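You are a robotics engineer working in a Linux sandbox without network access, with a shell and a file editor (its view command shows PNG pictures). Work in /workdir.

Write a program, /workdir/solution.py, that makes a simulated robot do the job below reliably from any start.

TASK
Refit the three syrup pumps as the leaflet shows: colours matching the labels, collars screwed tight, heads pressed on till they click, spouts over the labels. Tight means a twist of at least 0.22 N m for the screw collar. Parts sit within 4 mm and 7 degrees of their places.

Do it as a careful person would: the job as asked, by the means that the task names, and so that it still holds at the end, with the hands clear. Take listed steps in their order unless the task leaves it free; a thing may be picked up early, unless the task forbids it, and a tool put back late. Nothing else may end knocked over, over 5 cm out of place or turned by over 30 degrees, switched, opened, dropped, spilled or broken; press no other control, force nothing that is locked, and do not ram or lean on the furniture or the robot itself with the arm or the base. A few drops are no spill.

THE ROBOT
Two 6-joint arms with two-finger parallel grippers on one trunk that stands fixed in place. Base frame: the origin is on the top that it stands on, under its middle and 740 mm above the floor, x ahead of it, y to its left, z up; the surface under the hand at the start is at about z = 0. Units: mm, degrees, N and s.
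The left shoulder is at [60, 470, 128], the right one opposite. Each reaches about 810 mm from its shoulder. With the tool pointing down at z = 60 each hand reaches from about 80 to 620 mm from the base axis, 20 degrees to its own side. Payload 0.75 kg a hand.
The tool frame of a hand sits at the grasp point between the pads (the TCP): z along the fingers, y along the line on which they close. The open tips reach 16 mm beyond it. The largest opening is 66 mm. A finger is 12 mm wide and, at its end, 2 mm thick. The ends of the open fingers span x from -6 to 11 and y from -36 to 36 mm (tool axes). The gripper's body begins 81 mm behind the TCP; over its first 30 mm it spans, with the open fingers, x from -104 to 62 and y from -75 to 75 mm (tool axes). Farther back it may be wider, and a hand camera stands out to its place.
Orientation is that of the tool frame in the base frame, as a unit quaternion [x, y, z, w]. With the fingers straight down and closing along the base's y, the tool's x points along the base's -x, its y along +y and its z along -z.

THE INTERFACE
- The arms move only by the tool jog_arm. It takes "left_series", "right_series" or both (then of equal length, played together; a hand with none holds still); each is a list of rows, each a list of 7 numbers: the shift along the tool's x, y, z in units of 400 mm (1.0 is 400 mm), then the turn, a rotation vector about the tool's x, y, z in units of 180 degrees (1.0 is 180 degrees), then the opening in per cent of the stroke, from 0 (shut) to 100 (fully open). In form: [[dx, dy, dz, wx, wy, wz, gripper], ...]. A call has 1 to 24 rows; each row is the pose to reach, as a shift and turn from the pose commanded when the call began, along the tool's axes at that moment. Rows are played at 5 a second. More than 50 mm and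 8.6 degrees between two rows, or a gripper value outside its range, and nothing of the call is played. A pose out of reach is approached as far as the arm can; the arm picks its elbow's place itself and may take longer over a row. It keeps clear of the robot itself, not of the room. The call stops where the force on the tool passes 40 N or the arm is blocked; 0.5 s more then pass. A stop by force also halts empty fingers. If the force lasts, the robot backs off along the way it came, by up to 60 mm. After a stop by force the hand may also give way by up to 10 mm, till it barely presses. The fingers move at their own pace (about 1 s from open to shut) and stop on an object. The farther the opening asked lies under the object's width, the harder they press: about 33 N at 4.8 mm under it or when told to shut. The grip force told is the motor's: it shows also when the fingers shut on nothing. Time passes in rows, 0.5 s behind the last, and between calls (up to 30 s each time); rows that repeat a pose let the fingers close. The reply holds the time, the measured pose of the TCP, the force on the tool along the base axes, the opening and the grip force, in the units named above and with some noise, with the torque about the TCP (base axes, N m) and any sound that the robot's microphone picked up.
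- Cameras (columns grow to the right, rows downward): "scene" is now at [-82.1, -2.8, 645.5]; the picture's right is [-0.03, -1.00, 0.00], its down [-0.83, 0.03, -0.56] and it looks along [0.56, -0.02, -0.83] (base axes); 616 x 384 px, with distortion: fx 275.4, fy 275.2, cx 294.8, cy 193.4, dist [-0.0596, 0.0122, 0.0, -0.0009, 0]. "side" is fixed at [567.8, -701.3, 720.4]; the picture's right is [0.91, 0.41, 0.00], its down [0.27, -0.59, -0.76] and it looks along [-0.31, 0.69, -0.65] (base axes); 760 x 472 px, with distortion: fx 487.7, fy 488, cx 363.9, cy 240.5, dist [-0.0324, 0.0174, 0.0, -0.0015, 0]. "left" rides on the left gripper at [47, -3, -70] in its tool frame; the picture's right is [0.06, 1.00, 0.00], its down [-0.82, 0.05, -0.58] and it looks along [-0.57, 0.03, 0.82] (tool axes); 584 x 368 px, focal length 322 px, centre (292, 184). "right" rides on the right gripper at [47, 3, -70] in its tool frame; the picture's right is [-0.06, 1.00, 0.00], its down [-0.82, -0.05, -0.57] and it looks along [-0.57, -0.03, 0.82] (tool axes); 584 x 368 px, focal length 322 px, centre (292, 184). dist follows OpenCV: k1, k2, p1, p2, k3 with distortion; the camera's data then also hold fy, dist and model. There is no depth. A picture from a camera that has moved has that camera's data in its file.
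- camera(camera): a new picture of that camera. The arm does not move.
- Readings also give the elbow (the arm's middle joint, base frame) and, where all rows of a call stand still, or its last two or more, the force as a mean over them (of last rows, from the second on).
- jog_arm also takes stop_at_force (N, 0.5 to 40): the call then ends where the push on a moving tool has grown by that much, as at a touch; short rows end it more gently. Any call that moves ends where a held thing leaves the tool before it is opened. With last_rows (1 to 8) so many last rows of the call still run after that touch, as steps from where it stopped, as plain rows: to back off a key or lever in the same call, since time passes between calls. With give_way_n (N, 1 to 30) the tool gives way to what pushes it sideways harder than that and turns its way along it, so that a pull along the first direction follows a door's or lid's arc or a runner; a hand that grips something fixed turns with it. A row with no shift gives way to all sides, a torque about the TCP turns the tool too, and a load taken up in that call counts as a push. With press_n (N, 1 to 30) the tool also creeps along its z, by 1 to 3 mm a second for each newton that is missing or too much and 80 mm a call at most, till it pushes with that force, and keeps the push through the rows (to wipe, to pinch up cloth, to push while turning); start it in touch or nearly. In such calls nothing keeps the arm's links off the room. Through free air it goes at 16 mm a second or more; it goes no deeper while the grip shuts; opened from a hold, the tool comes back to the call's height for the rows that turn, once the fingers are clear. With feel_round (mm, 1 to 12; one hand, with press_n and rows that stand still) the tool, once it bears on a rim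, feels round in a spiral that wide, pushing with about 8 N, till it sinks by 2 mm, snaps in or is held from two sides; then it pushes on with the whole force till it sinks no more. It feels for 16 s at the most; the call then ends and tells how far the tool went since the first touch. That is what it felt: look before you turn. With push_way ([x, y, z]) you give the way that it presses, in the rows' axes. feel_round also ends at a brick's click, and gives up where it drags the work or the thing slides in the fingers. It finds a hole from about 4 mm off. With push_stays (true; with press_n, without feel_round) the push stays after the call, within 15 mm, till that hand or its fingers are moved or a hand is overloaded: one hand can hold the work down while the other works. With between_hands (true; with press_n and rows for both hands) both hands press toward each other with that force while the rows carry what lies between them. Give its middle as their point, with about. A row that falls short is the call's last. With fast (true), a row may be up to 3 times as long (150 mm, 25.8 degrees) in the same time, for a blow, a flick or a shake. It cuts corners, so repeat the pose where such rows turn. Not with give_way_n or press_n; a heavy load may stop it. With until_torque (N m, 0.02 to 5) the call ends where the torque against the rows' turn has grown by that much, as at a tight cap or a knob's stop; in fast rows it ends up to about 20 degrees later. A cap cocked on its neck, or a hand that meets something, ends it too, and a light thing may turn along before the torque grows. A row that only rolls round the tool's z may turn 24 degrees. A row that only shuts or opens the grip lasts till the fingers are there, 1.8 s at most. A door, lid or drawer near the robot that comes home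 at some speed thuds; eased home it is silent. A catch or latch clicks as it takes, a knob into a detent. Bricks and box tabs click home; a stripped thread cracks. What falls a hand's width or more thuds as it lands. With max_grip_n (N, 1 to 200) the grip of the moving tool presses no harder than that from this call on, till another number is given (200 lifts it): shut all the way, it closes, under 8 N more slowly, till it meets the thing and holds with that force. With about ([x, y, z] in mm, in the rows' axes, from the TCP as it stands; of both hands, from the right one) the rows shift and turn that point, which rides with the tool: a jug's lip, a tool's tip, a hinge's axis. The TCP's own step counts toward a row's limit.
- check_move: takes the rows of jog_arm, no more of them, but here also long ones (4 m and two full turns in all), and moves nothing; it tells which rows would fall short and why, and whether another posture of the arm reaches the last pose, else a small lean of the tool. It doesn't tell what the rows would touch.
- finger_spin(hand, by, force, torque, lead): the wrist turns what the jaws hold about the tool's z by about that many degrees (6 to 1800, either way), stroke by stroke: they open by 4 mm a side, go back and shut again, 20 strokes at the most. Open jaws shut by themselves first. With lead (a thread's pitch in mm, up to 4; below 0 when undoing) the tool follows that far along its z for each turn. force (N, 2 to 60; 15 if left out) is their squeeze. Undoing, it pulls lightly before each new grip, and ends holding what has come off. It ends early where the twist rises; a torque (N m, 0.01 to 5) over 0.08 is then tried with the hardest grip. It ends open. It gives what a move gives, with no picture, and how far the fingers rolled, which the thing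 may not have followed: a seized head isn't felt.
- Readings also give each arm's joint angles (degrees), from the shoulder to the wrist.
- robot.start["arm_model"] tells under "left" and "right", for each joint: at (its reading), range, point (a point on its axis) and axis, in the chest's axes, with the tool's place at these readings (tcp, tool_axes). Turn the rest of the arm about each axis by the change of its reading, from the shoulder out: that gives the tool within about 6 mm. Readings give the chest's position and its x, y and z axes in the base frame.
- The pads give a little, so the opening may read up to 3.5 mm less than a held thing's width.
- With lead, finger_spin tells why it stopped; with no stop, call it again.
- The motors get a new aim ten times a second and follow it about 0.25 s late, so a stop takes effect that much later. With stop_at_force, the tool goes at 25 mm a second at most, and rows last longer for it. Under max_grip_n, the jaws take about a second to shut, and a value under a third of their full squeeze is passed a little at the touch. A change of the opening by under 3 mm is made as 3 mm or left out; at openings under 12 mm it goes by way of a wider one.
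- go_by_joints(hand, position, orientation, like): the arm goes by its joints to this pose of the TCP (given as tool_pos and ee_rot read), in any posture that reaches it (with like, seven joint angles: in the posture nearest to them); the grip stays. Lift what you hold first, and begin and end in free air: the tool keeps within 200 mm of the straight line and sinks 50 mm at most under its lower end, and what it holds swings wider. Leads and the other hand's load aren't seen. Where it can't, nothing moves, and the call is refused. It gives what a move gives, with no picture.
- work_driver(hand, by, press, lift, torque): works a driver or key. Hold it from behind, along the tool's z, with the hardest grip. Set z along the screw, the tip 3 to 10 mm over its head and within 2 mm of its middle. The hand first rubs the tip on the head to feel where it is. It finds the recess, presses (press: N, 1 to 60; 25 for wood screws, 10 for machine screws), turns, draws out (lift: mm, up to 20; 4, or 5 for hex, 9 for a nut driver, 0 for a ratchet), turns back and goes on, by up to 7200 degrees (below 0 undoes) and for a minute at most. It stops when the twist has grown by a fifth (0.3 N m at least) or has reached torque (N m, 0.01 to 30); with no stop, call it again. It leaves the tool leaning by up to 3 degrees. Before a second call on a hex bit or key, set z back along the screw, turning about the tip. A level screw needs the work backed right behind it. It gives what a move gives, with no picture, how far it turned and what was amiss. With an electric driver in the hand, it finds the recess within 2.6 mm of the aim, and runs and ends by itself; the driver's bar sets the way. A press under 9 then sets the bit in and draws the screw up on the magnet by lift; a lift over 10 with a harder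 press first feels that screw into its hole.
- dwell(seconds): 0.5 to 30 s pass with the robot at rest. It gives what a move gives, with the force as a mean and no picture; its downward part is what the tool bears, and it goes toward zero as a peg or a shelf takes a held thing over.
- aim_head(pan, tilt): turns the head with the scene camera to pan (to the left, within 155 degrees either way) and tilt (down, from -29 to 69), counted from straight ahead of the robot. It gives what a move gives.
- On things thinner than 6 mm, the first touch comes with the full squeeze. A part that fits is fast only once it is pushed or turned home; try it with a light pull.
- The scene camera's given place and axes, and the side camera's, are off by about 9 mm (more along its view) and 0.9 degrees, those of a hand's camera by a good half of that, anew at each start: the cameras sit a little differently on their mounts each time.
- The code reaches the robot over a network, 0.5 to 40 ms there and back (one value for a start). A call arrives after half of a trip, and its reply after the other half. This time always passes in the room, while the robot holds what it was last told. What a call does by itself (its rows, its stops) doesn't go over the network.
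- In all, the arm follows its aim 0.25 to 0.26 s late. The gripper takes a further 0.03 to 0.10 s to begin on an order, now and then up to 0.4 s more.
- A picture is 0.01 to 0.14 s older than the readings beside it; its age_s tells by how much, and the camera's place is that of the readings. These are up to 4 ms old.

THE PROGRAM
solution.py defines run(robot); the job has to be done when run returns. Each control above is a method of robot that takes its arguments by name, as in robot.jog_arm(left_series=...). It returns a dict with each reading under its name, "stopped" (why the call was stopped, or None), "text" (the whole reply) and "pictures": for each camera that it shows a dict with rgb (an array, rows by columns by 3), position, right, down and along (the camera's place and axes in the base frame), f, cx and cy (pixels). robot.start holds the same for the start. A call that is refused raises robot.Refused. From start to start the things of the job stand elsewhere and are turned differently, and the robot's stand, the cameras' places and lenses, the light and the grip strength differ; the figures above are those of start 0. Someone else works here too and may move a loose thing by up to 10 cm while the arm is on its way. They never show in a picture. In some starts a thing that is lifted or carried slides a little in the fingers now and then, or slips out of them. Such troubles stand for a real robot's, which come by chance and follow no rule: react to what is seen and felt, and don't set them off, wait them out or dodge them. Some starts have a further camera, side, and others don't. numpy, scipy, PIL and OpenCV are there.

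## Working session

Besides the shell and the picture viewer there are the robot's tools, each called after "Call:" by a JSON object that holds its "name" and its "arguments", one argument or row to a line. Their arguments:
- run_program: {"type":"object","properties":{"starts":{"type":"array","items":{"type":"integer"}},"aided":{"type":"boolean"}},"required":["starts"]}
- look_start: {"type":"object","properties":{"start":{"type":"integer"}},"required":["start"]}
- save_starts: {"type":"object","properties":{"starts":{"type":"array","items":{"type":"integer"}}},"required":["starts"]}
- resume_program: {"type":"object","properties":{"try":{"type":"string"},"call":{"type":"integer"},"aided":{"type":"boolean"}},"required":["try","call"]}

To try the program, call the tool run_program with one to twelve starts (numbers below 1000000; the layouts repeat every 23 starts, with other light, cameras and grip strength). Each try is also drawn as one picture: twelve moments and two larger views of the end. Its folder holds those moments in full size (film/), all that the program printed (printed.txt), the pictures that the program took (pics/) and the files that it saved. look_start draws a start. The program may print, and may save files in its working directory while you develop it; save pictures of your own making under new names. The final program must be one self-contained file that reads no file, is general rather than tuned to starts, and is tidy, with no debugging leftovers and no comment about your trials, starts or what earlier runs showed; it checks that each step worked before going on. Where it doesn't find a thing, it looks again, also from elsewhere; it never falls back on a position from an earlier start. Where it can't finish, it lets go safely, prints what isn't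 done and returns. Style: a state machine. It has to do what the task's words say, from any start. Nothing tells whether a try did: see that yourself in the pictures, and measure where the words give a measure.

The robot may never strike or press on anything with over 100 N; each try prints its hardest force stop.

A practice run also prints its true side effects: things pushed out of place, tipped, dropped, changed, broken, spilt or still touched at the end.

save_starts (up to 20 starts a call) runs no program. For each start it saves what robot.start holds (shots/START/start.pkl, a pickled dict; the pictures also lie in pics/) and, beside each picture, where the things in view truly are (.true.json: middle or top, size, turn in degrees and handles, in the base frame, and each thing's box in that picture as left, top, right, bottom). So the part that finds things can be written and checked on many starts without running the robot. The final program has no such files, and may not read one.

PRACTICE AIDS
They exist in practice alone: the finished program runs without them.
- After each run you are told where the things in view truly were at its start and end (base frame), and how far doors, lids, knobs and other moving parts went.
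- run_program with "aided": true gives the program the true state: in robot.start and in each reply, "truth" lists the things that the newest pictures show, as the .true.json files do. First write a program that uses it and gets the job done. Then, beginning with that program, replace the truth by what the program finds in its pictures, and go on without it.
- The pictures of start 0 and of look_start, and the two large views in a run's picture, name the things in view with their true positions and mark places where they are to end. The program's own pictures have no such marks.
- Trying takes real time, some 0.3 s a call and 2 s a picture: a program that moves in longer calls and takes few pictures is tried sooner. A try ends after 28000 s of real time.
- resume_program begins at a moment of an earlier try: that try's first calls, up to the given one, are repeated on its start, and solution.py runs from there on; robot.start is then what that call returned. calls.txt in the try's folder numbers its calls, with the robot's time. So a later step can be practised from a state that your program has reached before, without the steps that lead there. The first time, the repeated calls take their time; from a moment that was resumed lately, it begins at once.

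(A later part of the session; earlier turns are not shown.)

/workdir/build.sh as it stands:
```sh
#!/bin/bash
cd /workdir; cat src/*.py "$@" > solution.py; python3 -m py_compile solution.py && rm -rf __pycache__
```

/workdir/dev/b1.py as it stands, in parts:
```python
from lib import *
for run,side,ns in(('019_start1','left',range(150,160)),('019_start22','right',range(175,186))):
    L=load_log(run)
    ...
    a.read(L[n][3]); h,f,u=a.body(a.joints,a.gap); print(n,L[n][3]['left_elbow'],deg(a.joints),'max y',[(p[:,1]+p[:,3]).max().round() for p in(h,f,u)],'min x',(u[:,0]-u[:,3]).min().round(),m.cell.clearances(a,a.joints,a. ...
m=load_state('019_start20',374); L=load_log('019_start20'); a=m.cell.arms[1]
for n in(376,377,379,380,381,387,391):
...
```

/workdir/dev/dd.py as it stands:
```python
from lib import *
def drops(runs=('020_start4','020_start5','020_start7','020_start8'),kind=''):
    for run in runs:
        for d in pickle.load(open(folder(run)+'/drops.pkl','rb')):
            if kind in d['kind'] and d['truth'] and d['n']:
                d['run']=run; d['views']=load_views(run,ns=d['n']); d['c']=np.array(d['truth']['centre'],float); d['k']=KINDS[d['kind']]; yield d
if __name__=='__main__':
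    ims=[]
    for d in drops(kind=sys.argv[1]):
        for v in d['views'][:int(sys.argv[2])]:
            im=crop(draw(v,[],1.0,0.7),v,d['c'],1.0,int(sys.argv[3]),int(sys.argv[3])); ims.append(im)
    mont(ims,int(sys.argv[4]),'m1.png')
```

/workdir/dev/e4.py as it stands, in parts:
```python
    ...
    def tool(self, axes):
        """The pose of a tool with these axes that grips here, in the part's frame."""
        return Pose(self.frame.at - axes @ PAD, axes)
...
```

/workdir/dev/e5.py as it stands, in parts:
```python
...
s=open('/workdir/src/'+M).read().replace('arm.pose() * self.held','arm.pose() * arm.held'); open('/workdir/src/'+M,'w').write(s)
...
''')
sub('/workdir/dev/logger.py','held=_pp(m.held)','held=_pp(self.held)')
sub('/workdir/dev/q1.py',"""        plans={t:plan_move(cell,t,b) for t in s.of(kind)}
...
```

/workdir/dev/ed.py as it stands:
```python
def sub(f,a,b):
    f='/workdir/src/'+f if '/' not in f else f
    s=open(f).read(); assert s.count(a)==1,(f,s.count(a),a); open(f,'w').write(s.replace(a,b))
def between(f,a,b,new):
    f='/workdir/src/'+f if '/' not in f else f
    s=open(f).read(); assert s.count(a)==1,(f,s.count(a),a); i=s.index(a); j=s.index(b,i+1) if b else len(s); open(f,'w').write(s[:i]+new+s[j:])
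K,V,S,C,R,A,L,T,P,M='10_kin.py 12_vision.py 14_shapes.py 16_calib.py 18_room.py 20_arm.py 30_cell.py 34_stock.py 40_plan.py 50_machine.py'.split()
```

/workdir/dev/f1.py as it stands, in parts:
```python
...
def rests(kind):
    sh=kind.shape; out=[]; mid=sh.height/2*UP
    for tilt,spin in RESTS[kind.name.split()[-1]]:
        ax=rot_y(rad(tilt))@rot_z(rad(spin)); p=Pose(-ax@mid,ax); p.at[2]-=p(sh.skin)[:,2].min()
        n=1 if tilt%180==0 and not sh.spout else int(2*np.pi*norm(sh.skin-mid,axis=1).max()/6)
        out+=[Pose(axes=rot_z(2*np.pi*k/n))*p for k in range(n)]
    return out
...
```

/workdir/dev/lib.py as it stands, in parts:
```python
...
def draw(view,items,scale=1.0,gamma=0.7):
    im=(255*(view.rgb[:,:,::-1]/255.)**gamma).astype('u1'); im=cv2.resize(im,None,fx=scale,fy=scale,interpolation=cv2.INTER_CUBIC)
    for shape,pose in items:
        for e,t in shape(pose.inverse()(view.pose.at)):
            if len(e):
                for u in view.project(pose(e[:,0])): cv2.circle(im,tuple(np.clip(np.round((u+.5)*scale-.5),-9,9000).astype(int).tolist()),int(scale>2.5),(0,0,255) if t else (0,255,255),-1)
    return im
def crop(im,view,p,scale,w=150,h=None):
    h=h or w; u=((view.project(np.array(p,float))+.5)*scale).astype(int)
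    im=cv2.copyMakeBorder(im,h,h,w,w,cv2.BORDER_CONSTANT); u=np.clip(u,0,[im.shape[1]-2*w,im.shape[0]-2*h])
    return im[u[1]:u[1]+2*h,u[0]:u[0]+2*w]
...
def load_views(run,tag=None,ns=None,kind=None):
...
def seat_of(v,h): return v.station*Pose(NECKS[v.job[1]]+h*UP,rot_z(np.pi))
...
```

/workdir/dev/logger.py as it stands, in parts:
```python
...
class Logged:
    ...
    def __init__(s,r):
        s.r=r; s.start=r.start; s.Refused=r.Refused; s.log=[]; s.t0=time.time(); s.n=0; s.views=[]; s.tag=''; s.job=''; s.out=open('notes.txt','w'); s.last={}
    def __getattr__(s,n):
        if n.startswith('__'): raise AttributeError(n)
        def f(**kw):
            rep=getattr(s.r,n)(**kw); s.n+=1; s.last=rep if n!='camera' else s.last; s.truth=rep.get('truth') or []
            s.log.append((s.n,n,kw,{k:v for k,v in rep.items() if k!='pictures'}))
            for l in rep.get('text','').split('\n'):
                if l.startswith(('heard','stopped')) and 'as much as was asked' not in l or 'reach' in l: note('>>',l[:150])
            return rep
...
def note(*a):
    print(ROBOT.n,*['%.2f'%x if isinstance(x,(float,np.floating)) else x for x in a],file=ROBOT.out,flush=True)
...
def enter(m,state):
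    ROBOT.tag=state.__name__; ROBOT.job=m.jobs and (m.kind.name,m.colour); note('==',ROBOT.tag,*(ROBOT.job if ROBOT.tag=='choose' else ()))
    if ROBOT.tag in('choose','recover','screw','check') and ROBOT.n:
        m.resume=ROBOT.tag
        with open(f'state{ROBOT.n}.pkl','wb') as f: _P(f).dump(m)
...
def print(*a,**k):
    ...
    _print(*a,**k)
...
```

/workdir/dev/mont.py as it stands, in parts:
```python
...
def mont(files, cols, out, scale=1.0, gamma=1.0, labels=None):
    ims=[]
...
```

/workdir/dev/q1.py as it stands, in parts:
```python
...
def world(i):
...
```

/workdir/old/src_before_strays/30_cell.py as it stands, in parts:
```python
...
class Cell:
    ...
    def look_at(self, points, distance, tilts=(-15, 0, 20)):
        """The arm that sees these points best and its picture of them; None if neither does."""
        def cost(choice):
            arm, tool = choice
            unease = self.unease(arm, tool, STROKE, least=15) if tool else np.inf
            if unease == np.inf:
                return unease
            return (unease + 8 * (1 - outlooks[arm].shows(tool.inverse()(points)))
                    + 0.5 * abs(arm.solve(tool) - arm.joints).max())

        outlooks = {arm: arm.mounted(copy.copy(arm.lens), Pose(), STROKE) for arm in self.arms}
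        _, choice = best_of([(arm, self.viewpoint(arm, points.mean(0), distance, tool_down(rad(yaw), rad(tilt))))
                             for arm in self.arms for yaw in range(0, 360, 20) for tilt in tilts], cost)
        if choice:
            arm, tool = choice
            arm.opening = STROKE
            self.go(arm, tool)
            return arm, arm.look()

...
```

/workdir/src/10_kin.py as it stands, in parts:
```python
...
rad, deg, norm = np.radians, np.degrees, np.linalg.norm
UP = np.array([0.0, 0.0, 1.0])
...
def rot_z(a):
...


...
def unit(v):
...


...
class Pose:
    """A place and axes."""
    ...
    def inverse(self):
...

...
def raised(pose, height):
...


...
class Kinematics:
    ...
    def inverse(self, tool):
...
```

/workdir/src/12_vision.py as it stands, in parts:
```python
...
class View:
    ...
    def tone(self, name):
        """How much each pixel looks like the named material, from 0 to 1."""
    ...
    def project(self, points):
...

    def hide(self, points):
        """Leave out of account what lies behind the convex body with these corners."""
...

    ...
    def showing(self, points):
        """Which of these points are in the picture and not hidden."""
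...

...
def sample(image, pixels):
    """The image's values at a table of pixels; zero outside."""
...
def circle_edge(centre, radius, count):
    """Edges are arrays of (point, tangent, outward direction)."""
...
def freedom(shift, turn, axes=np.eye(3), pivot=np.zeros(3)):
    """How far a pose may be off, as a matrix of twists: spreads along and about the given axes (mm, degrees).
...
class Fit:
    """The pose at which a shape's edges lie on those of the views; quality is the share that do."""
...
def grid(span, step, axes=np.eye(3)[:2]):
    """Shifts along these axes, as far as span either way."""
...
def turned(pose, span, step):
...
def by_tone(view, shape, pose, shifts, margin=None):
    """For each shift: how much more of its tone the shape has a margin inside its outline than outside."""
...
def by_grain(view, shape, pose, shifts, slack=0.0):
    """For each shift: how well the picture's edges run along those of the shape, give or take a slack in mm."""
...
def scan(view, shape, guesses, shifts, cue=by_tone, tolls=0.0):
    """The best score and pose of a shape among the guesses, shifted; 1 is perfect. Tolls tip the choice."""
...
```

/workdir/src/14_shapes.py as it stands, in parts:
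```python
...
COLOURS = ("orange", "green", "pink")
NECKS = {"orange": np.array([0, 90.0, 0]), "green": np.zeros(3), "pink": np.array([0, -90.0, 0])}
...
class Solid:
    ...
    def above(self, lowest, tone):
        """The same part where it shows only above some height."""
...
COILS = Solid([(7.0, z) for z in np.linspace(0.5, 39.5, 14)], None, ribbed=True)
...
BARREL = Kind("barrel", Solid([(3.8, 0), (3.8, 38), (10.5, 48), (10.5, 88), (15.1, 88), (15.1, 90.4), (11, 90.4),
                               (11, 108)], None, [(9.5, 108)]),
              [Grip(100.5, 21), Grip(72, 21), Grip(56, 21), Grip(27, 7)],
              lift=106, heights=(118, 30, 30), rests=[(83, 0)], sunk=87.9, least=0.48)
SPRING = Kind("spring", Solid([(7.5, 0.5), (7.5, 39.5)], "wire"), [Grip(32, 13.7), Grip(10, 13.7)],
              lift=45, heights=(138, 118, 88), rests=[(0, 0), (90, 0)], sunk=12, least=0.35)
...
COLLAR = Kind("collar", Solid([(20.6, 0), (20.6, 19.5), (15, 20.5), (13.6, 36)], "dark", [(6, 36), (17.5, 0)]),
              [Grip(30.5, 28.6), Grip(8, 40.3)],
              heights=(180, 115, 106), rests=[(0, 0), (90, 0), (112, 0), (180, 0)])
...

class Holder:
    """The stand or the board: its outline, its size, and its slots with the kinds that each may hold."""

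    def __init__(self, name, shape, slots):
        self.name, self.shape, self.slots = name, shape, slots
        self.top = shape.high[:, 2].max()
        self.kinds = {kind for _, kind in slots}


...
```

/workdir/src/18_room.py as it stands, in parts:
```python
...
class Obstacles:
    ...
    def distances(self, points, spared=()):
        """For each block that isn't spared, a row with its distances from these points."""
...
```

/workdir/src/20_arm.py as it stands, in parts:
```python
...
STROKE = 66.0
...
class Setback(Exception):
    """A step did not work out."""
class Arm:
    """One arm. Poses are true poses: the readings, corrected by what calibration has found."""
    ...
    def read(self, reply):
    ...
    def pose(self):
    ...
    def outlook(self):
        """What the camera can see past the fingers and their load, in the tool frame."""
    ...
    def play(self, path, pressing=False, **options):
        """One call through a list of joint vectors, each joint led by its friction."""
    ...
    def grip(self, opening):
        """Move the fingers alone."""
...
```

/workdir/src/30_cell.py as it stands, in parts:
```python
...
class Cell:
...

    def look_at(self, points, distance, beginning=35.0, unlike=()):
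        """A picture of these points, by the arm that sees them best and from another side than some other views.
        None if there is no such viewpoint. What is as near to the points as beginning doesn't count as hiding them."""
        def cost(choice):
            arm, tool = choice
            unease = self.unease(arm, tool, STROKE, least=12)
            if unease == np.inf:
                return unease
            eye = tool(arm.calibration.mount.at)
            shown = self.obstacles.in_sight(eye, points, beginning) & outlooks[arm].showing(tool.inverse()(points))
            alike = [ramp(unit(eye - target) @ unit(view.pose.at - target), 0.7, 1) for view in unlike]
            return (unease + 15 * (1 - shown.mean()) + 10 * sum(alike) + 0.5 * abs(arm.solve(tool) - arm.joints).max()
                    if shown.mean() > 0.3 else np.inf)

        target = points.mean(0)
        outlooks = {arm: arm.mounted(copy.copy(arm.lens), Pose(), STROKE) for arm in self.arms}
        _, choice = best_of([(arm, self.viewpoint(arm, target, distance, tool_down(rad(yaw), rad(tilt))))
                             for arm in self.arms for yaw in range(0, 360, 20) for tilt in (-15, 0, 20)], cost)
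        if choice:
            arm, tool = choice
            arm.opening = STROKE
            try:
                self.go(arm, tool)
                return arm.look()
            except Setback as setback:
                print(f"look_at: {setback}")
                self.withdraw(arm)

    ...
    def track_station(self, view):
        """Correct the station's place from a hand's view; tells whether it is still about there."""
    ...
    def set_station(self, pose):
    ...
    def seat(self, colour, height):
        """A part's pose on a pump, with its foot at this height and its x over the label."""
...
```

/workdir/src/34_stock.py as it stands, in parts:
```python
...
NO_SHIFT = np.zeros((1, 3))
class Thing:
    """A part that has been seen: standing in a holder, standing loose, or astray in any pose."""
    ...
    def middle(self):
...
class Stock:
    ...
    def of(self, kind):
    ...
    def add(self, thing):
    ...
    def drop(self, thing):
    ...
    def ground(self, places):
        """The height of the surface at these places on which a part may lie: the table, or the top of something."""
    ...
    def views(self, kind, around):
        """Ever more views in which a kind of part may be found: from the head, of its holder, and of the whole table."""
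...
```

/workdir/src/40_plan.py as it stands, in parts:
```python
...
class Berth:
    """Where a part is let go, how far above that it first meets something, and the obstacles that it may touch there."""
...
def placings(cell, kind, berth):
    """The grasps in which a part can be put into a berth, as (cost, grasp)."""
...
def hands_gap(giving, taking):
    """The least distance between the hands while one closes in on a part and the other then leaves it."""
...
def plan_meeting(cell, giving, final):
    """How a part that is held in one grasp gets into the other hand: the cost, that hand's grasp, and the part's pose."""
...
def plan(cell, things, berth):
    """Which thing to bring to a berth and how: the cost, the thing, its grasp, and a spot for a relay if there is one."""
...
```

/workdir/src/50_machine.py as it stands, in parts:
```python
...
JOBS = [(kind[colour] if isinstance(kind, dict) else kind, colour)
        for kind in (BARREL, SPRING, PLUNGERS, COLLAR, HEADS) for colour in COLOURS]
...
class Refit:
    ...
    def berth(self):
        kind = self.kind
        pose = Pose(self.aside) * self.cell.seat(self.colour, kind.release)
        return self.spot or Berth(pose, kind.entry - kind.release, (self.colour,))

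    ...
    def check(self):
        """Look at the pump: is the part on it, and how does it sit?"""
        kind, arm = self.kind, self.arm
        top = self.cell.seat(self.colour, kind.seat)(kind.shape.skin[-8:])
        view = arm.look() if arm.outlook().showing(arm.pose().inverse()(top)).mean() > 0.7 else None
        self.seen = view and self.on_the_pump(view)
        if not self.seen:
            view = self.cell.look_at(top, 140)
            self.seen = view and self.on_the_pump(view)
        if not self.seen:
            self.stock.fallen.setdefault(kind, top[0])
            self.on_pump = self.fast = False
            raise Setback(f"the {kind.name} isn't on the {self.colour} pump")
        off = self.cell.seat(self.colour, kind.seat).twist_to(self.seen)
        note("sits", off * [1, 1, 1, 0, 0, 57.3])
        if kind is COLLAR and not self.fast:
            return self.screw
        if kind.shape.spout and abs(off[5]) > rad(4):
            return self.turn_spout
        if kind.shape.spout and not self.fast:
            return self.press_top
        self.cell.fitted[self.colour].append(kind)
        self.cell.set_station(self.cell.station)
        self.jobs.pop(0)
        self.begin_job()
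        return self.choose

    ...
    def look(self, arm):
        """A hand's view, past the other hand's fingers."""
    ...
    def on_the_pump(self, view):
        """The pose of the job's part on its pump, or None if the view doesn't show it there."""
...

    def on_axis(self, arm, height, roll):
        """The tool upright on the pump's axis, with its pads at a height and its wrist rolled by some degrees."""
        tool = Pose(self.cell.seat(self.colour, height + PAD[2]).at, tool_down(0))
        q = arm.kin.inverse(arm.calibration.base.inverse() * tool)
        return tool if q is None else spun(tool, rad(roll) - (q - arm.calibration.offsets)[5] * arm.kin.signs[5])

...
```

```bash
cd /workdir/dev && cat > q2.py <<'EOF'
from q1 import *
from dd import drops
rng=np.random.default_rng(int(sys.argv[1]))
for it in range(int(sys.argv[2])):
    i=int(rng.integers(23)); cell,s=world(i); j=int(rng.integers(15)); 
    if len(sys.argv)>3: j=int(sys.argv[3])*3+int(rng.integers(3))
    for kind,colour in JOBS[:j+1]:
        if s.of(kind): t0=s.of(kind)[0]; s.drop(t0)
        if (kind,colour)!=JOBS[j]: cell.fitted[colour].append(kind)
    cell.set_station(cell.station)
    for t in s.of(kind): s.drop(t)
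    while 1:
        p=(t0.pose.at+(cell.seat(colour,0).at-t0.pose.at)*rng.random()+rng.normal(0,60,3))*[1,1,0]; p[2]=s.ground(p[None])[0]
        r=kind.rests[rng.integers(len(kind.rests))]; pose=Pose(p)*r[rng.integers(len(r))]
        pts=pose(kind.shape.skin)
        if cell.obstacles.distances(pts+0.5*UP).min()>0 and cell.leaflet.distances(pts).min()>-10 and p[0]>-40: break
    t=Thing(kind,pose,astray=True); s.add(t); b=Berth(cell.seat(colour,kind.release),kind.entry-kind.release,(colour,))
    T=time.process_time(); c,g,spot,_=plan(cell,[t],b); T=time.process_time()-T
    o=''
    if c<np.inf:
        o='%s grip%s lean%.0f'%(g.arm.side,g.grip.frame.at[[0,2]],deg(np.arccos(min(1,-(pose*g.tool).axes[2,2]))))
        if g.grip is not kind.grip:
            cm,tk,mp=plan_meeting(cell,g,placings(cell,kind,b)); o+=' meet %.0f pitch%.0f gap%.0f ang%.0f'%(cm,deg(np.arccos(min(1,-tk.tool.axes[2,2]))),hands_gap(g,tk),deg(np.arccos(g.tool.axes[:,2]@tk.tool.axes[:,2])))
    print(i,kind.name.split()[-1],colour,'tilt%.0f'%deg(np.arccos(pose.axes[2,2])),t.middle().round(),'near%.0f'%cell.obstacles.distances(pts[pts[:,2]>p[2]+3],('table',t)).min(),'%.0f'%c,'R'*bool(spot),o,'%.0fs'%T,flush=True)
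EOF
(timeout 550 python3 q2.py 1 22 > o1.txt & timeout 550 python3 q2.py 2 22 > o2.txt; wait; cat o1.txt o2.txt | sort -k2,2)
```

```text
0 barrel pink tilt83 [327. 116.  11.] near16 29  left grip[  0.  100.5] lean46 1s
11 barrel green tilt83 [346. 238.  11.] near0 22  left grip[ 0. 72.] lean12 meet 0 pitch5 gap13 ang95 1s
11 barrel orange tilt83 [414. 246. 112.] near4 10  left grip[  0.  100.5] lean49 1s
12 barrel green tilt83 [184. -10. 112.] near3 15  right grip[  0.  100.5] lean43 1s
14 barrel green tilt83 [217.  23. 112.] near2 16  left grip[  0.  100.5] lean44 1s
14 barrel orange tilt83 [309. 147.  11.] near10 24  left grip[  0.  100.5] lean46 1s
14 barrel orange tilt83 [373. 221.  11.] near22 30  left grip[  0.  100.5] lean46 1s
18 barrel orange tilt83 [105. 289.  11.] near45 23  left grip[ 0. 56.] lean8 meet 2 pitch25 gap16 ang94 2s
19 barrel pink tilt83 [314. -15.  11.] near6 30  left grip[ 0. 27.] lean21 meet 0 pitch0 gap53 ang90 1s
22 barrel orange tilt83 [  29. -326.   11.] near24 13  right grip[  0.  100.5] lean43 1s
22 barrel pink tilt83 [  25. -155.   11.] near50 22  right grip[ 0. 72.] lean7 meet 0 pitch0 gap13 ang90 2s
8 barrel pink tilt83 [276. -68. 112.] near1 31  right grip[  0.  100.5] lean55 1s
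11 collar green tilt180 [ 146. -237.   18.] near81 26  right grip[0. 8.] lean15 meet 9 pitch25 gap11 ang140 4s
12 collar orange tilt180 [217.  59. 119.] near0 27  left grip[0. 8.] lean15 meet 9 pitch30 gap11 ang135 4s
14 collar pink tilt90 [ 245. -199.   21.] near26 21  right grip[0. 8.] lean10 meet 2 pitch25 gap13 ang94 2s
16 collar orange tilt0 [151. 120.  18.] near10 5  left grip[ 0.  30.5] lean15 1s
19 collar orange tilt90 [134.  46.  21.] near25 20  right grip[0. 8.] lean15 meet 2 pitch0 gap17 ang105 2s
3 collar pink tilt112 [ 94. -41.  20.] near30 20  left grip[0. 8.] lean12 meet 1 pitch0 gap12 ang105 1s
0 head green tilt180 [237. -52. 113.] near4 34  right grip[32. 16.] lean18 meet 9 pitch20 gap14 ang145 3s
0 head orange tilt180 [ 294. -390.   12.] near30 28  right grip[0. 5.] lean15 meet 10 pitch25 gap11 ang145 3s
1 head orange tilt84 [ 348. -164.   13.] near20 26  right grip[0. 5.] lean24 meet 1 pitch0 gap11 ang105 1s
10 head pink tilt0 [ 147. -127.   12.] near8 9  right grip[ 0. 20.] lean15 0s
15 head pink tilt84 [ 321. -349.   13.] near162 31  right grip[0. 5.] lean28 meet 6 pitch30 gap10 ang98 2s
20 head green tilt180 [278.  26.  12.] near27 35  left grip[0. 5.] lean15 meet 13 pitch30 gap13 ang142 3s
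5 head orange tilt180 [239. -53. 113.] near4 35  left grip[0. 5.] lean30 meet 9 pitch30 gap9 ang126 3s
6 head orange tilt180 [ 263. -282.   12.] near74 29  right grip[0. 5.] lean30 meet 11 pitch25 gap8 ang129 3s
1 plunger orange tilt94 [193. 119. 108.] near3 30  left grip[ 0. 43.] lean69 1s
10 plunger green tilt94 [250. -65. 108.] near3 43  right grip[ 0. 43.] lean59 1s
10 plunger pink tilt94 [186. -40. 108.] near3 20  left grip[0. 5.] lean11 meet 0 pitch0 gap22 ang90 2s
11 plunger orange tilt94 [259. 263.   7.] near12 24  left grip[ 0. 21.] lean4 meet 2 pitch20 gap10 ang110 1s
11 plunger pink tilt94 [224. -54. 108.] near3 38  right grip[ 0. 21.] lean11 meet 2 pitch20 gap10 ang110 1s
14 plunger pink tilt94 [207. -70. 108.] near3 26  right grip[0. 5.] lean11 meet 4 pitch20 gap27 ang97 2s
16 plunger pink tilt0 [276.  56. 126.] near8 1  right grip[ 0. 43.] lean15 1s
18 plunger orange tilt0 [232. 351.  25.] near9 0  left grip[ 0. 43.] lean0 1s
22 plunger pink tilt0 [302. -75.  25.] near75 1  left grip[ 0. 43.] lean10 1s
6 plunger green tilt0 [211. 175.  25.] near19 2  left grip[ 0. 43.] lean20 1s
8 plunger orange tilt0 [ 71. -19.  25.] near14 7  right grip[ 0. 43.] lean25 1s
17 spring pink tilt90 [274. -95. 108.] near8 23  right grip[ 0. 10.] lean15 meet 2 pitch20 gap11 ang104 2s
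18 spring pink tilt0 [245.  23. 120.] near3 1  right grip[ 0. 32.] lean5 1s
19 spring orange tilt90 [218. 132. 108.] near8 21  left grip[ 0. 10.] lean0 meet 2 pitch20 gap10 ang110 2s
21 spring green tilt0 [251. 413.  19.] near16 0  left grip[ 0. 32.] lean0 1s
22 spring green tilt90 [196. -31. 108.] near8 24  right grip[ 0. 10.] lean18 meet 1 pitch0 gap12 ang105 2s
22 spring pink tilt90 [131.  74. 108.] near2 20  right grip[ 0. 10.] lean15 meet 0 pitch0 gap12 ang105 2s
8 spring pink tilt0 [255. -52. 120.] near10 0  right grip[ 0. 32.] lean0 1s
```

```bash
cd /workdir/dev && cat > c2.py <<'EOF'
from lib import *
def onp(view,kind,colour,below):
    seat=view.station*Pose(NECKS[colour]+kind.seat*UP,rot_z(np.pi))
    guesses = turned(seat, 45, 3) if kind.shape.spout else [seat]
    shifts = np.array(list(itertools.product((-1, 0, 1), (-1, 0, 1), np.arange(-6, 20, 0.7))))
    sh=kind.seated
    if kind is SPRING: sh=COILS.above(25,None)
    score, pose = scan(view, sh, guesses, shifts if kind is not SPRING else grid(2,.5), by_grain)
    fit = Fit([view], sh, pose, freedom((0.7, 0.7, 1), (0, 0, 3)), (3, 2, 2))
    return '%s g%.2f t%.2f q%.2f n%d dz%.1f'%(kind.name.split()[-1],score,by_tone(view,sh,fit.pose,NO_SHIFT,1.6)[0],fit.quality,fit.count,fit.pose.at[2]-kind.seat)
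ims=[]
for run in ('018_start0','019_start1','019_start20','019_start22'):
    for v in load_views(run,'check'):
        k,c=v.kind,v.job[1]; i=JOBS.index((k,c)); nx=JOBS[i+3][0] if i<12 else None
        d=unit(v.pose.at-seat_of(v,138).at)
        print(run[-2:],v.n,'%.0fdeg'%deg(np.arccos(d[2])),onp(v,k,c,0),'|',nx and onp(v,nx,c,0))
        if k in(BARREL,SPRING): ims.append(crop(draw(v,[],2.0),v,seat_of(v,130).at,2.0,90,90))
mont(ims,6,'m1.png')
EOF
python3 c2.py
```

```text
t0 88 23deg barrel g0.64 t0.00 q0.73 n135 dz2.0 | spring g0.36 t0.00 q0.36 n36 dz0.5
t0 105 21deg barrel g0.66 t0.00 q0.74 n135 dz2.1 | spring g0.39 t0.00 q0.35 n35 dz0.6
t0 122 43deg barrel g0.67 t0.00 q0.84 n152 dz1.6 | spring g0.07 t0.00 q0.30 n29 dz1.8
t0 200 20deg spring g0.49 t0.00 q0.71 n67 dz-0.8 | plunger g0.05 t0.01 q0.11 n10 dz18.9
t0 239 20deg spring g0.47 t0.00 q0.48 n48 dz0.1 | plunger g0.20 t0.00 q0.16 n15 dz20.1
t0 287 23deg spring g0.49 t0.00 q0.47 n45 dz0.4 | plunger g0.15 t0.00 q0.10 n9 dz20.0
t0 305 15deg plunger g0.69 t0.47 q0.80 n74 dz3.1 | collar g0.26 t0.04 q0.24 n57 dz-1.8
t0 321 17deg plunger g0.66 t0.60 q0.70 n64 dz-0.2 | collar g0.24 t0.08 q0.23 n55 dz2.7
t0 337 29deg plunger g0.74 t0.97 q0.89 n82 dz2.0 | collar g0.20 t0.10 q0.31 n61 dz-4.4
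t0 372 40deg collar g0.53 t0.59 q0.54 n124 dz10.9 | head g0.10 t0.00 q0.05 n7 dz14.1
t0 409 20deg collar g0.50 t0.15 q0.48 n112 dz4.7 | head g0.11 t-0.01 q0.09 n18 dz19.5
t0 428 20deg collar g0.40 t0.01 q0.43 n99 dz12.7 | head g0.01 t0.00 q0.07 n12 dz-3.8
t0 472 21deg collar g0.31 t-0.01 q0.41 n95 dz4.7 | head g0.06 t0.04 q0.11 n19 dz-6.0
t0 488 19deg collar g0.44 t0.32 q0.63 n146 dz10.2 | head g0.06 t0.03 q0.10 n15 dz15.0
t0 521 20deg collar g0.53 t0.28 q0.63 n152 dz0.3 | head g0.13 t0.00 q0.11 n18 dz15.8
t0 698 31deg head g0.72 t0.85 q0.68 n134 dz-0.1 | None
t0 1086 28deg head g0.62 t0.75 q0.70 n138 dz0.2 | None
t0 1108 27deg head g0.68 t0.80 q0.78 n151 dz0.5 | None
t1 87 23deg barrel g0.58 t0.00 q0.71 n131 dz3.3 | spring g0.36 t0.00 q0.45 n44 dz-0.0
t1 105 25deg barrel g0.59 t0.00 q0.69 n126 dz2.3 | spring g0.25 t0.00 q0.36 n35 dz0.4
t1 144 38deg barrel g0.69 t0.00 q0.82 n149 dz1.1 | spring g0.03 t0.00 q0.22 n22 dz1.2
t1 178 16deg spring g0.48 t0.00 q0.42 n41 dz-0.3 | plunger g0.14 t0.06 q0.12 n11 dz19.7
t1 196 17deg spring g0.48 t0.00 q0.65 n64 dz-0.5 | plunger g0.13 t0.05 q0.15 n14 dz19.7
20 113 19deg barrel g0.65 t0.00 q0.72 n133 dz2.4 | spring g0.49 t0.00 q0.47 n47 dz-0.1
20 132 28deg barrel g0.60 t0.00 q0.61 n111 dz1.0 | spring g0.19 t0.00 q0.27 n26 dz0.2
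20 155 32deg barrel g0.58 t0.00 q0.63 n114 dz0.9 | spring g0.12 t0.00 q0.22 n22 dz1.1
20 174 15deg spring g0.57 t0.00 q0.49 n49 dz0.2 | plunger g0.08 t-0.04 q0.27 n25 dz-2.3
20 193 17deg spring g0.58 t0.00 q0.56 n55 dz0.1 | plunger g0.06 t0.06 q0.12 n11 dz19.4
20 212 16deg spring g0.60 t0.00 q0.44 n43 dz1.1 | plunger g0.18 t-0.09 q0.33 n30 dz-4.0
20 228 13deg plunger g0.72 t0.55 q0.85 n78 dz-0.0 | collar g0.35 t0.09 q0.33 n80 dz3.4
20 249 14deg plunger g0.73 t0.65 q0.85 n78 dz-0.0 | collar g0.30 t0.07 q0.29 n69 dz2.6
20 267 14deg plunger g0.69 t0.50 q0.80 n74 dz5.2 | collar g0.35 t0.08 q0.31 n74 dz-4.1
20 283 41deg collar g0.67 t0.67 q0.61 n139 dz9.2 | head g0.14 t0.01 q0.04 n7 dz17.8
20 316 17deg collar g0.62 t0.12 q0.49 n118 dz-1.2 | head g0.12 t0.01 q0.06 n11 dz-4.3
20 334 28deg collar g0.58 t0.28 q0.56 n126 dz9.1 | head g0.11 t0.00 q0.06 n12 dz1.3
20 374 17deg collar g0.52 t-0.00 q0.38 n92 dz0.1 | head g0.10 t0.07 q0.14 n21 dz-1.4
22 103 22deg barrel g0.56 t0.00 q0.66 n122 dz4.3 | spring g0.30 t0.00 q0.42 n42 dz0.1
22 120 20deg barrel g0.59 t0.00 q0.70 n131 dz2.3 | spring g0.40 t0.00 q0.44 n42 dz0.2
22 141 43deg barrel g0.46 t0.00 q0.67 n122 dz1.1 | spring g0.05 t0.00 q0.39 n38 dz0.9
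22 175 17deg spring g0.48 t0.00 q0.61 n60 dz-0.4 | plunger g-0.00 t0.04 q0.09 n8 dz19.9
22 204 19deg spring g0.49 t0.00 q0.53 n52 dz0.4 | plunger g-0.03 t-0.13 q0.28 n26 dz-5.6
```

View /workdir/dev/m1.png

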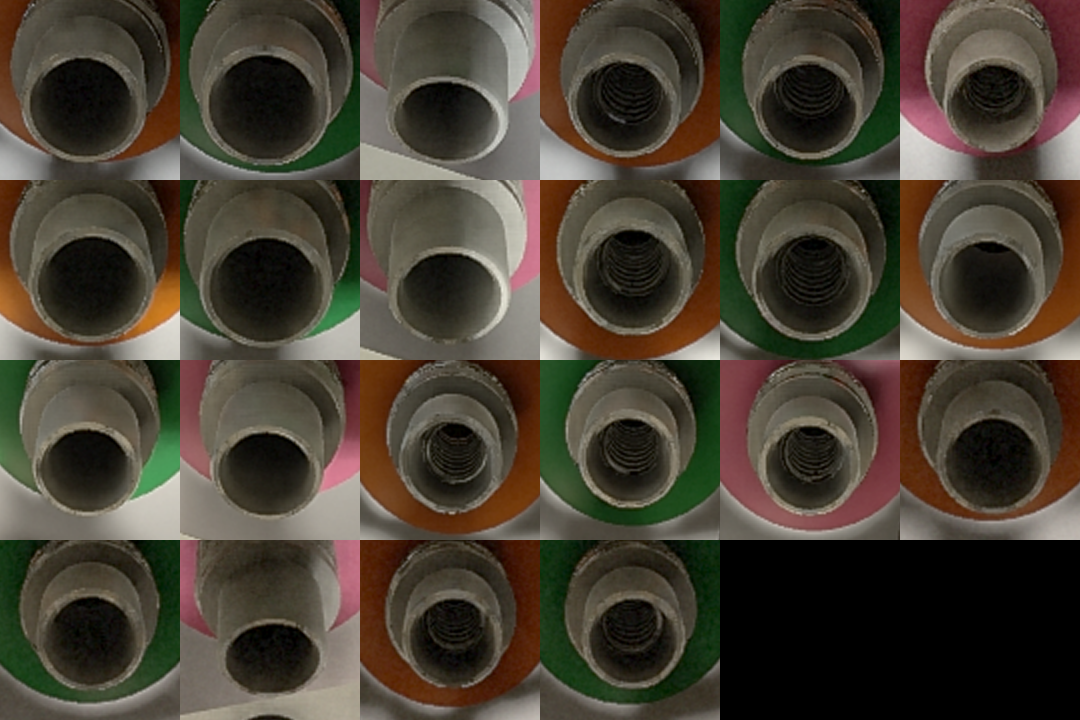

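```bash
cd /workdir/dev && cat > c3.py <<'EOF'
from lib import *
def coils_in_barrel(eye):
    edges = np.vstack([circle_edge(z * UP, 7, 40) for z in np.arange(16, 40, 3)])
    points = edges[:, 0]
    mouth = points + (eye - points) * ((50 - points[:, 2]) / (eye[2] - points[:, 2]))[:, None]
    return [(edges[norm(mouth[:, :2], axis=1) < 6.5], None)]
def cover(v,kind,pose):
    px=v.project(pose(kind.shape.skin*[.8,.8,1])); return sample(v.tone(kind.shape.tone)*v.clear,px[:,None]).sum()/sample(v.clear,px[:,None]).sum()
for run in ('018_start0','019_start1','019_start20','019_start22'):
    for v in load_views(run,'check'):
        k,c=v.kind,v.job[1]; d=unit(v.pose.at-seat_of(v,138).at)
        if k in(BARREL,SPRING):
            seat=seat_of(v,30); score, pose = scan(v, BARREL.seated, [seat], grid(3, 0.5), by_grain); fit = Fit([v], BARREL.seated, pose, freedom((1, 1, 0.3), 0), (3, 2, 2))
            p=raised(fit.pose,58); n=len(coils_in_barrel(p.inverse()(v.pose.at))[0][0])
            print(run[-2:],v.n,k.name,'%.0fdeg'%deg(np.arccos(d[2])),n,n and np.array([by_grain(v,coils_in_barrel,p,NO_SHIFT,s)[0] for s in(.3,.6,1)]))
for run in ('018_start0','019_start1','019_start20','019_start22'):
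    for v in load_views(run,'check'):
        k,c=v.kind,v.job[1]; d=unit(v.pose.at-seat_of(v,138).at)
        if k is COLLAR or 'plunger' in k.name:
            print(run[-2:],v.n,k.name[-7:],'cover %.2f'%cover(v,COLLAR,seat_of(v,111)),'barrel %.2f'%scan(v, BARREL.seated, [seat_of(v,30)], grid(3, 0.5), by_grain)[0])
EOF
python3 c3.py
```

```text
t0 88 barrel 23deg 87 [0.03 0.05 0.07]
t0 105 barrel 21deg 98 [0.05 0.07 0.1 ]
t0 122 barrel 43deg 7 [ 0.08  0.02 -0.06]
t0 200 spring 20deg 99 [0.42 0.48 0.48]
t0 239 spring 20deg 99 [0.51 0.57 0.58]
t0 287 spring 23deg 84 [0.28 0.35 0.39]
t1 87 barrel 23deg 92 [0.02 0.03 0.03]
t1 105 barrel 25deg 73 [0.05 0.07 0.11]
t1 144 barrel 38deg 20 [-0.14 -0.13 -0.02]
t1 178 spring 16deg 123 [0.47 0.5  0.52]
t1 196 spring 17deg 114 [0.42 0.48 0.48]
20 113 barrel 19deg 103 [0.08 0.08 0.09]
20 132 barrel 28deg 52 [0.18 0.25 0.19]
20 155 barrel 32deg 38 [0.32 0.39 0.37]
20 174 spring 15deg 120 [0.38 0.42 0.43]
20 193 spring 17deg 110 [0.44 0.5  0.51]
20 212 spring 16deg 115 [0.48 0.51 0.51]
22 103 barrel 22deg 96 [ 0.    0.01 -0.01]
22 120 barrel 20deg 103 [ 0.    0.01 -0.  ]
22 141 barrel 43deg 7 [-0.08 -0.07  0.02]
22 175 spring 17deg 111 [0.33 0.41 0.44]
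22 204 spring 19deg 105 [0.35 0.42 0.43]
t0 305 plunger cover 0.71 barrel 0.52
t0 321 plunger cover 0.77 barrel 0.48
t0 337 plunger cover 0.48 barrel 0.42
t0 372 collar cover 0.95 barrel 0.05
t0 409 collar cover 0.98 barrel 0.17
t0 428 collar cover 0.94 barrel 0.10
t0 472 collar cover 0.95 barrel 0.12
t0 488 collar cover 0.83 barrel 0.12
t0 521 collar cover 0.83 barrel 0.18
20 228 plunger cover 0.61 barrel 0.57
20 249 plunger cover 0.71 barrel 0.53
20 267 plunger cover 0.53 barrel 0.58
20 283 collar cover 0.98 barrel 0.14
20 316 collar cover 0.93 barrel 0.28
20 334 collar cover 0.94 barrel 0.13
20 374 collar cover 0.96 barrel 0.23
```

```bash
cd /workdir/dev && cat > c4.py <<'EOF'
exec(open('c2.py').read().split('ims=[]')[0])
for run in ('018_start0','019_start1','019_start20','019_start22'):
    for v in load_views(run,'carry check',kind='barrel'):
        for c in COLOURS[COLOURS.index(v.job[1])+(v.tag=='check'):]:
            p=v.station(NECKS[c]+130*UP)
            if v.showing(p+grid(15,15)).all(): print(run[-2:],v.n,v.tag,c,'%.0f'%norm(p-v.pose.at),onp(v,BARREL,c,0))
EOF
python3 c4.py
```

```text
t0 79 carry orange 202 barrel g0.63 t0.00 q0.52 n96 dz-3.2
t0 79 carry pink 293 barrel g0.47 t0.00 q0.48 n88 dz-2.1
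t0 97 carry green 203 barrel g0.52 t0.00 q0.52 n96 dz-0.2
t0 105 check pink 173 barrel g0.42 t0.00 q0.51 n94 dz-0.4
t0 115 carry pink 210 barrel g0.37 t0.00 q0.53 n98 dz-0.6
t1 77 carry orange 199 barrel g0.60 t0.00 q0.49 n92 dz0.4
t1 87 check green 177 barrel g0.39 t0.00 q0.50 n91 dz-0.3
t1 87 check pink 251 barrel g0.40 t0.00 q0.47 n87 dz-1.9
t1 96 carry green 197 barrel g0.56 t0.00 q0.50 n92 dz-0.0
t1 105 check pink 173 barrel g0.39 t0.00 q0.47 n86 dz-1.9
t1 114 carry pink 244 barrel g0.16 t0.00 q0.39 n72 dz-3.6
t1 134 carry pink 244 barrel g0.39 t0.00 q0.53 n98 dz0.3
20 104 carry orange 264 barrel g0.72 t0.00 q0.59 n112 dz-0.5
20 104 carry pink 346 barrel g0.44 t0.00 q0.47 n87 dz-0.1
20 113 check green 188 barrel g0.39 t0.00 q0.47 n87 dz-1.4
20 113 check pink 259 barrel g0.45 t0.00 q0.50 n92 dz-2.3
20 122 carry green 271 barrel g0.61 t0.00 q0.55 n102 dz-2.5
20 132 check pink 200 barrel g0.38 t0.00 q0.53 n97 dz-2.1
20 145 carry pink 269 barrel g0.61 t0.00 q0.61 n114 dz-5.2
22 95 carry orange 237 barrel g0.58 t0.00 q0.39 n73 dz-5.5
22 95 carry pink 335 barrel g0.50 t0.00 q0.56 n103 dz-2.0
22 103 check green 190 barrel g0.31 t0.00 q0.51 n93 dz-1.2
22 103 check pink 262 barrel g0.47 t0.00 q0.58 n107 dz-3.0
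22 112 carry green 238 barrel g0.41 t0.00 q0.39 n74 dz-5.9
22 120 check pink 192 barrel g0.38 t0.00 q0.51 n94 dz-0.5
22 131 carry pink 226 barrel g0.37 t0.00 q0.54 n100 dz-1.4
```

```bash
cd /workdir/dev && cat > c4.py <<'EOF'
from lib import *
TOP=BARREL.shape.above(93,None)
def sc(v,c,lo=-3,hi=8):
    shifts = np.array(list(itertools.product((-1, 0, 1), (-1, 0, 1), np.arange(lo, hi, 0.7))))
    return '%.2f'%scan(v,TOP,[v.station*Pose(NECKS[c]+30*UP)],shifts,by_grain)[0]
R={}
for run in ('018_start0','019_start1','019_start20','019_start22'):
    for v in load_views(run,'carry check'):
        if v.held: v.hide((v.tool*v.held)(v.kind.shape.skin))
        i=JOBS.index((v.kind,v.job[1]))+(v.tag=='check')
        for k,c in enumerate(COLOURS):
            p=v.station(NECKS[c]+130*UP)
            if v.showing(p+grid(15,15)).all() and norm(p-v.pose.at)<200: R.setdefault((i-k+2)//3,[]).append(sc(v,c,-6,20))
for k in sorted(R): print(k,*sorted(R[k]))
EOF
python3 c4.py
```

```text
0 0.06 0.08 0.08 0.11 0.14 0.16 0.22 0.44 0.51
1 0.58 0.60 0.61 0.62 0.63 0.63 0.64 0.65 0.66 0.69 0.70 0.70 0.72 0.73 0.74 0.79 0.79 0.85 0.88 0.92
2 0.60 0.64 0.65 0.71 0.74 0.74 0.74 0.75 0.78 0.79 0.79 0.90 0.94
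3 0.43 0.52 0.55 0.56 0.59 0.59 0.61 0.65 0.66 0.74
4 0.11 0.12 0.12 0.13 0.13 0.13 0.15 0.15 0.17 0.18 0.18 0.18 0.18 0.19 0.19 0.19 0.19 0.20 0.21 0.23
```

```bash
cd /workdir/dev && cat > e6.py <<'EOF'
from ed import *
sub(S,'''

class Holder:''','''
BARREL_TOP = BARREL.shape.above(93, None)


def coils_in_barrel(eye):
    """What shows of a seated spring through the barrel's mouth, in the barrel's frame."""
    edges = np.vstack([circle_edge((SPRING.seat - BARREL.seat + z) * UP, 7, 40) for z in np.arange(16, 40, 3)])
    rays = eye - edges[:, 0]
    at_mouth = edges[:, 0] + rays * (BARREL.shape.height - edges[:, 0, 2:]) / rays[:, 2:]
    return [(edges[norm(at_mouth[:, :2], axis=1) < 6.5], None)]


class Holder:''')
sub(L,'beginning=35.0, unlike=()):','beginning=35.0, unlike=(), tilts=(-15, 0, 20)):')
sub(L,'for tilt in (-15, 0, 20)], cost)','for tilt in tilts], cost)')
between(M,'''        kind, arm = self.kind, self.arm
        top =''','''        if not self.seen:
            self.stock.fallen''','''        kind, arm, views = self.kind, self.arm, []
        top = self.cell.seat(self.colour, kind.seat)(kind.shape.skin[-8:])
        self.seen = arm.outlook().showing(arm.pose().inverse()(top)).mean() > 0.7 and self.on_the_pump(arm.look())
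        for distance in (130, 160):
            view = not self.seen and self.cell.look_at(top, distance, 35, views, (10, 20) if kind is SPRING else (-15, 0))
            if view:
                self.arm, self.seen = view.arm, self.on_the_pump(view)
                views.append(view)
''')
between(M,'''        kind = self.kind
        self.cell.track_station(view)''','    def on_axis','''        kind, seat = self.kind, self.cell.seat
        self.cell.track_station(view)
        shifts = np.array(list(itertools.product((-1, 0, 1), (-1, 0, 1), np.arange(-3, 20, 0.7))))
        mouth, barrel = scan(view, BARREL_TOP, [seat(self.colour, BARREL.seat)], shifts[shifts[:, 2] < 6], by_grain)
        note("mouth seen", mouth)
        if kind is BARREL:
            return barrel if mouth > 0.45 else None
        pose = seat(self.colour, kind.seat)
        if kind is SPRING:
            steep = unit(view.pose.at - barrel(BARREL.shape.height * UP))[2] > np.cos(rad(25))
            note("coils", steep and by_grain(view, coils_in_barrel, barrel, NO_SHIFT, 1.0)[0])
            return pose if steep and by_grain(view, coils_in_barrel, barrel, NO_SHIFT, 1.0)[0] > 0.24 else None
        score, pose = scan(view, kind.seated, turned(pose, 45, 3) if kind.shape.spout else [pose], shifts, by_grain)
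        fit = Fit([view], kind.seated, pose, freedom((0.7, 0.7, 1), (0, 0, 3)), (3, 2, 2))
        note("on pump", score, fit.count, fit.quality)
        return fit.pose if score > (max(mouth, 0.25) if kind is COLLAR else 0.42) else None

''')
EOF
python3 e6.py && cat > sab.py <<'EOF'


# dev only: lets go of some parts in mid-carry
_follow=Arm.follow
def _sab_follow(arm,path):
    m=ROBOT.machine
    if not hasattr(m,'doomed'):
        m.rng=np.random.default_rng(int(ROBOT.start['left_tool_pos'][0]*100+ROBOT.start['left_tool_pos'][1]*10)%10000+SAB_SEED)
        m.doomed={3*g+int(m.rng.integers(3)) for g in SAB_GROUPS}
    j=15-len(m.jobs)
    if not (arm.held and ROBOT.tag=='carry' and len(path)>2 and j in m.doomed): return _follow(arm,path)
    m.doomed.remove(j); k=int(m.rng.integers(1,len(path)+1))
    if k>14: _follow(arm,path[:k-10]); path=path[k-10:]; k=10
    path=path[:k+2]
    def jog(rows,**o):
        rows=[[*row,0 if i<k-1 else 100*(arm.width+8)/STROKE] for i,row in enumerate(np.array(rows,float).tolist())]
        arm.read(ROBOT.jog_arm(**{arm.side+'_series':rows},**o))
    arm.jog=jog; arm.play(path+path[-1:]*2); del arm.jog
    raise Setback('SABOTAGE '+m.kind.name+' at '+str(arm.pose().at.round()))
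Arm.follow=_sab_follow
SAB_SEED=0; SAB_GROUPS=range(5)
EOF
cd .. && python3 - <<'EOF'
import re
s=open('dev/logger.py').read()
s=s.replace("""    if ROBOT.tag in('choose','recover','screw','check') and ROBOT.n:""","""    if ROBOT.tag=='approach' and m.thing.astray:
        c=m.thing.middle(); T=[t for t in ROBOT.truth if m.kind.name.split()[-1] in t['name']]
        t=min(T,key=lambda t:norm(np.array(t['centre'])-c),default=None); note('stray',c,deg(np.arccos(m.thing.pose.axes[2,2])),'truth',t and (t['centre'],t['tilt']))
    if ROBOT.tag in('choose','recover','screw','check') and ROBOT.n:""")
s=s.replace("s.truth=rep.get('truth') or []","s.truth=rep.get('truth') or s.truth").replace("s.last={}\n","s.last={}; s.truth=[]\n")
open('dev/logger.py','w').write(s)
EOF
./build.sh dev/logger.py dev/sab.py && rm -f dev/resume.txt
```

```text
(no output)
```

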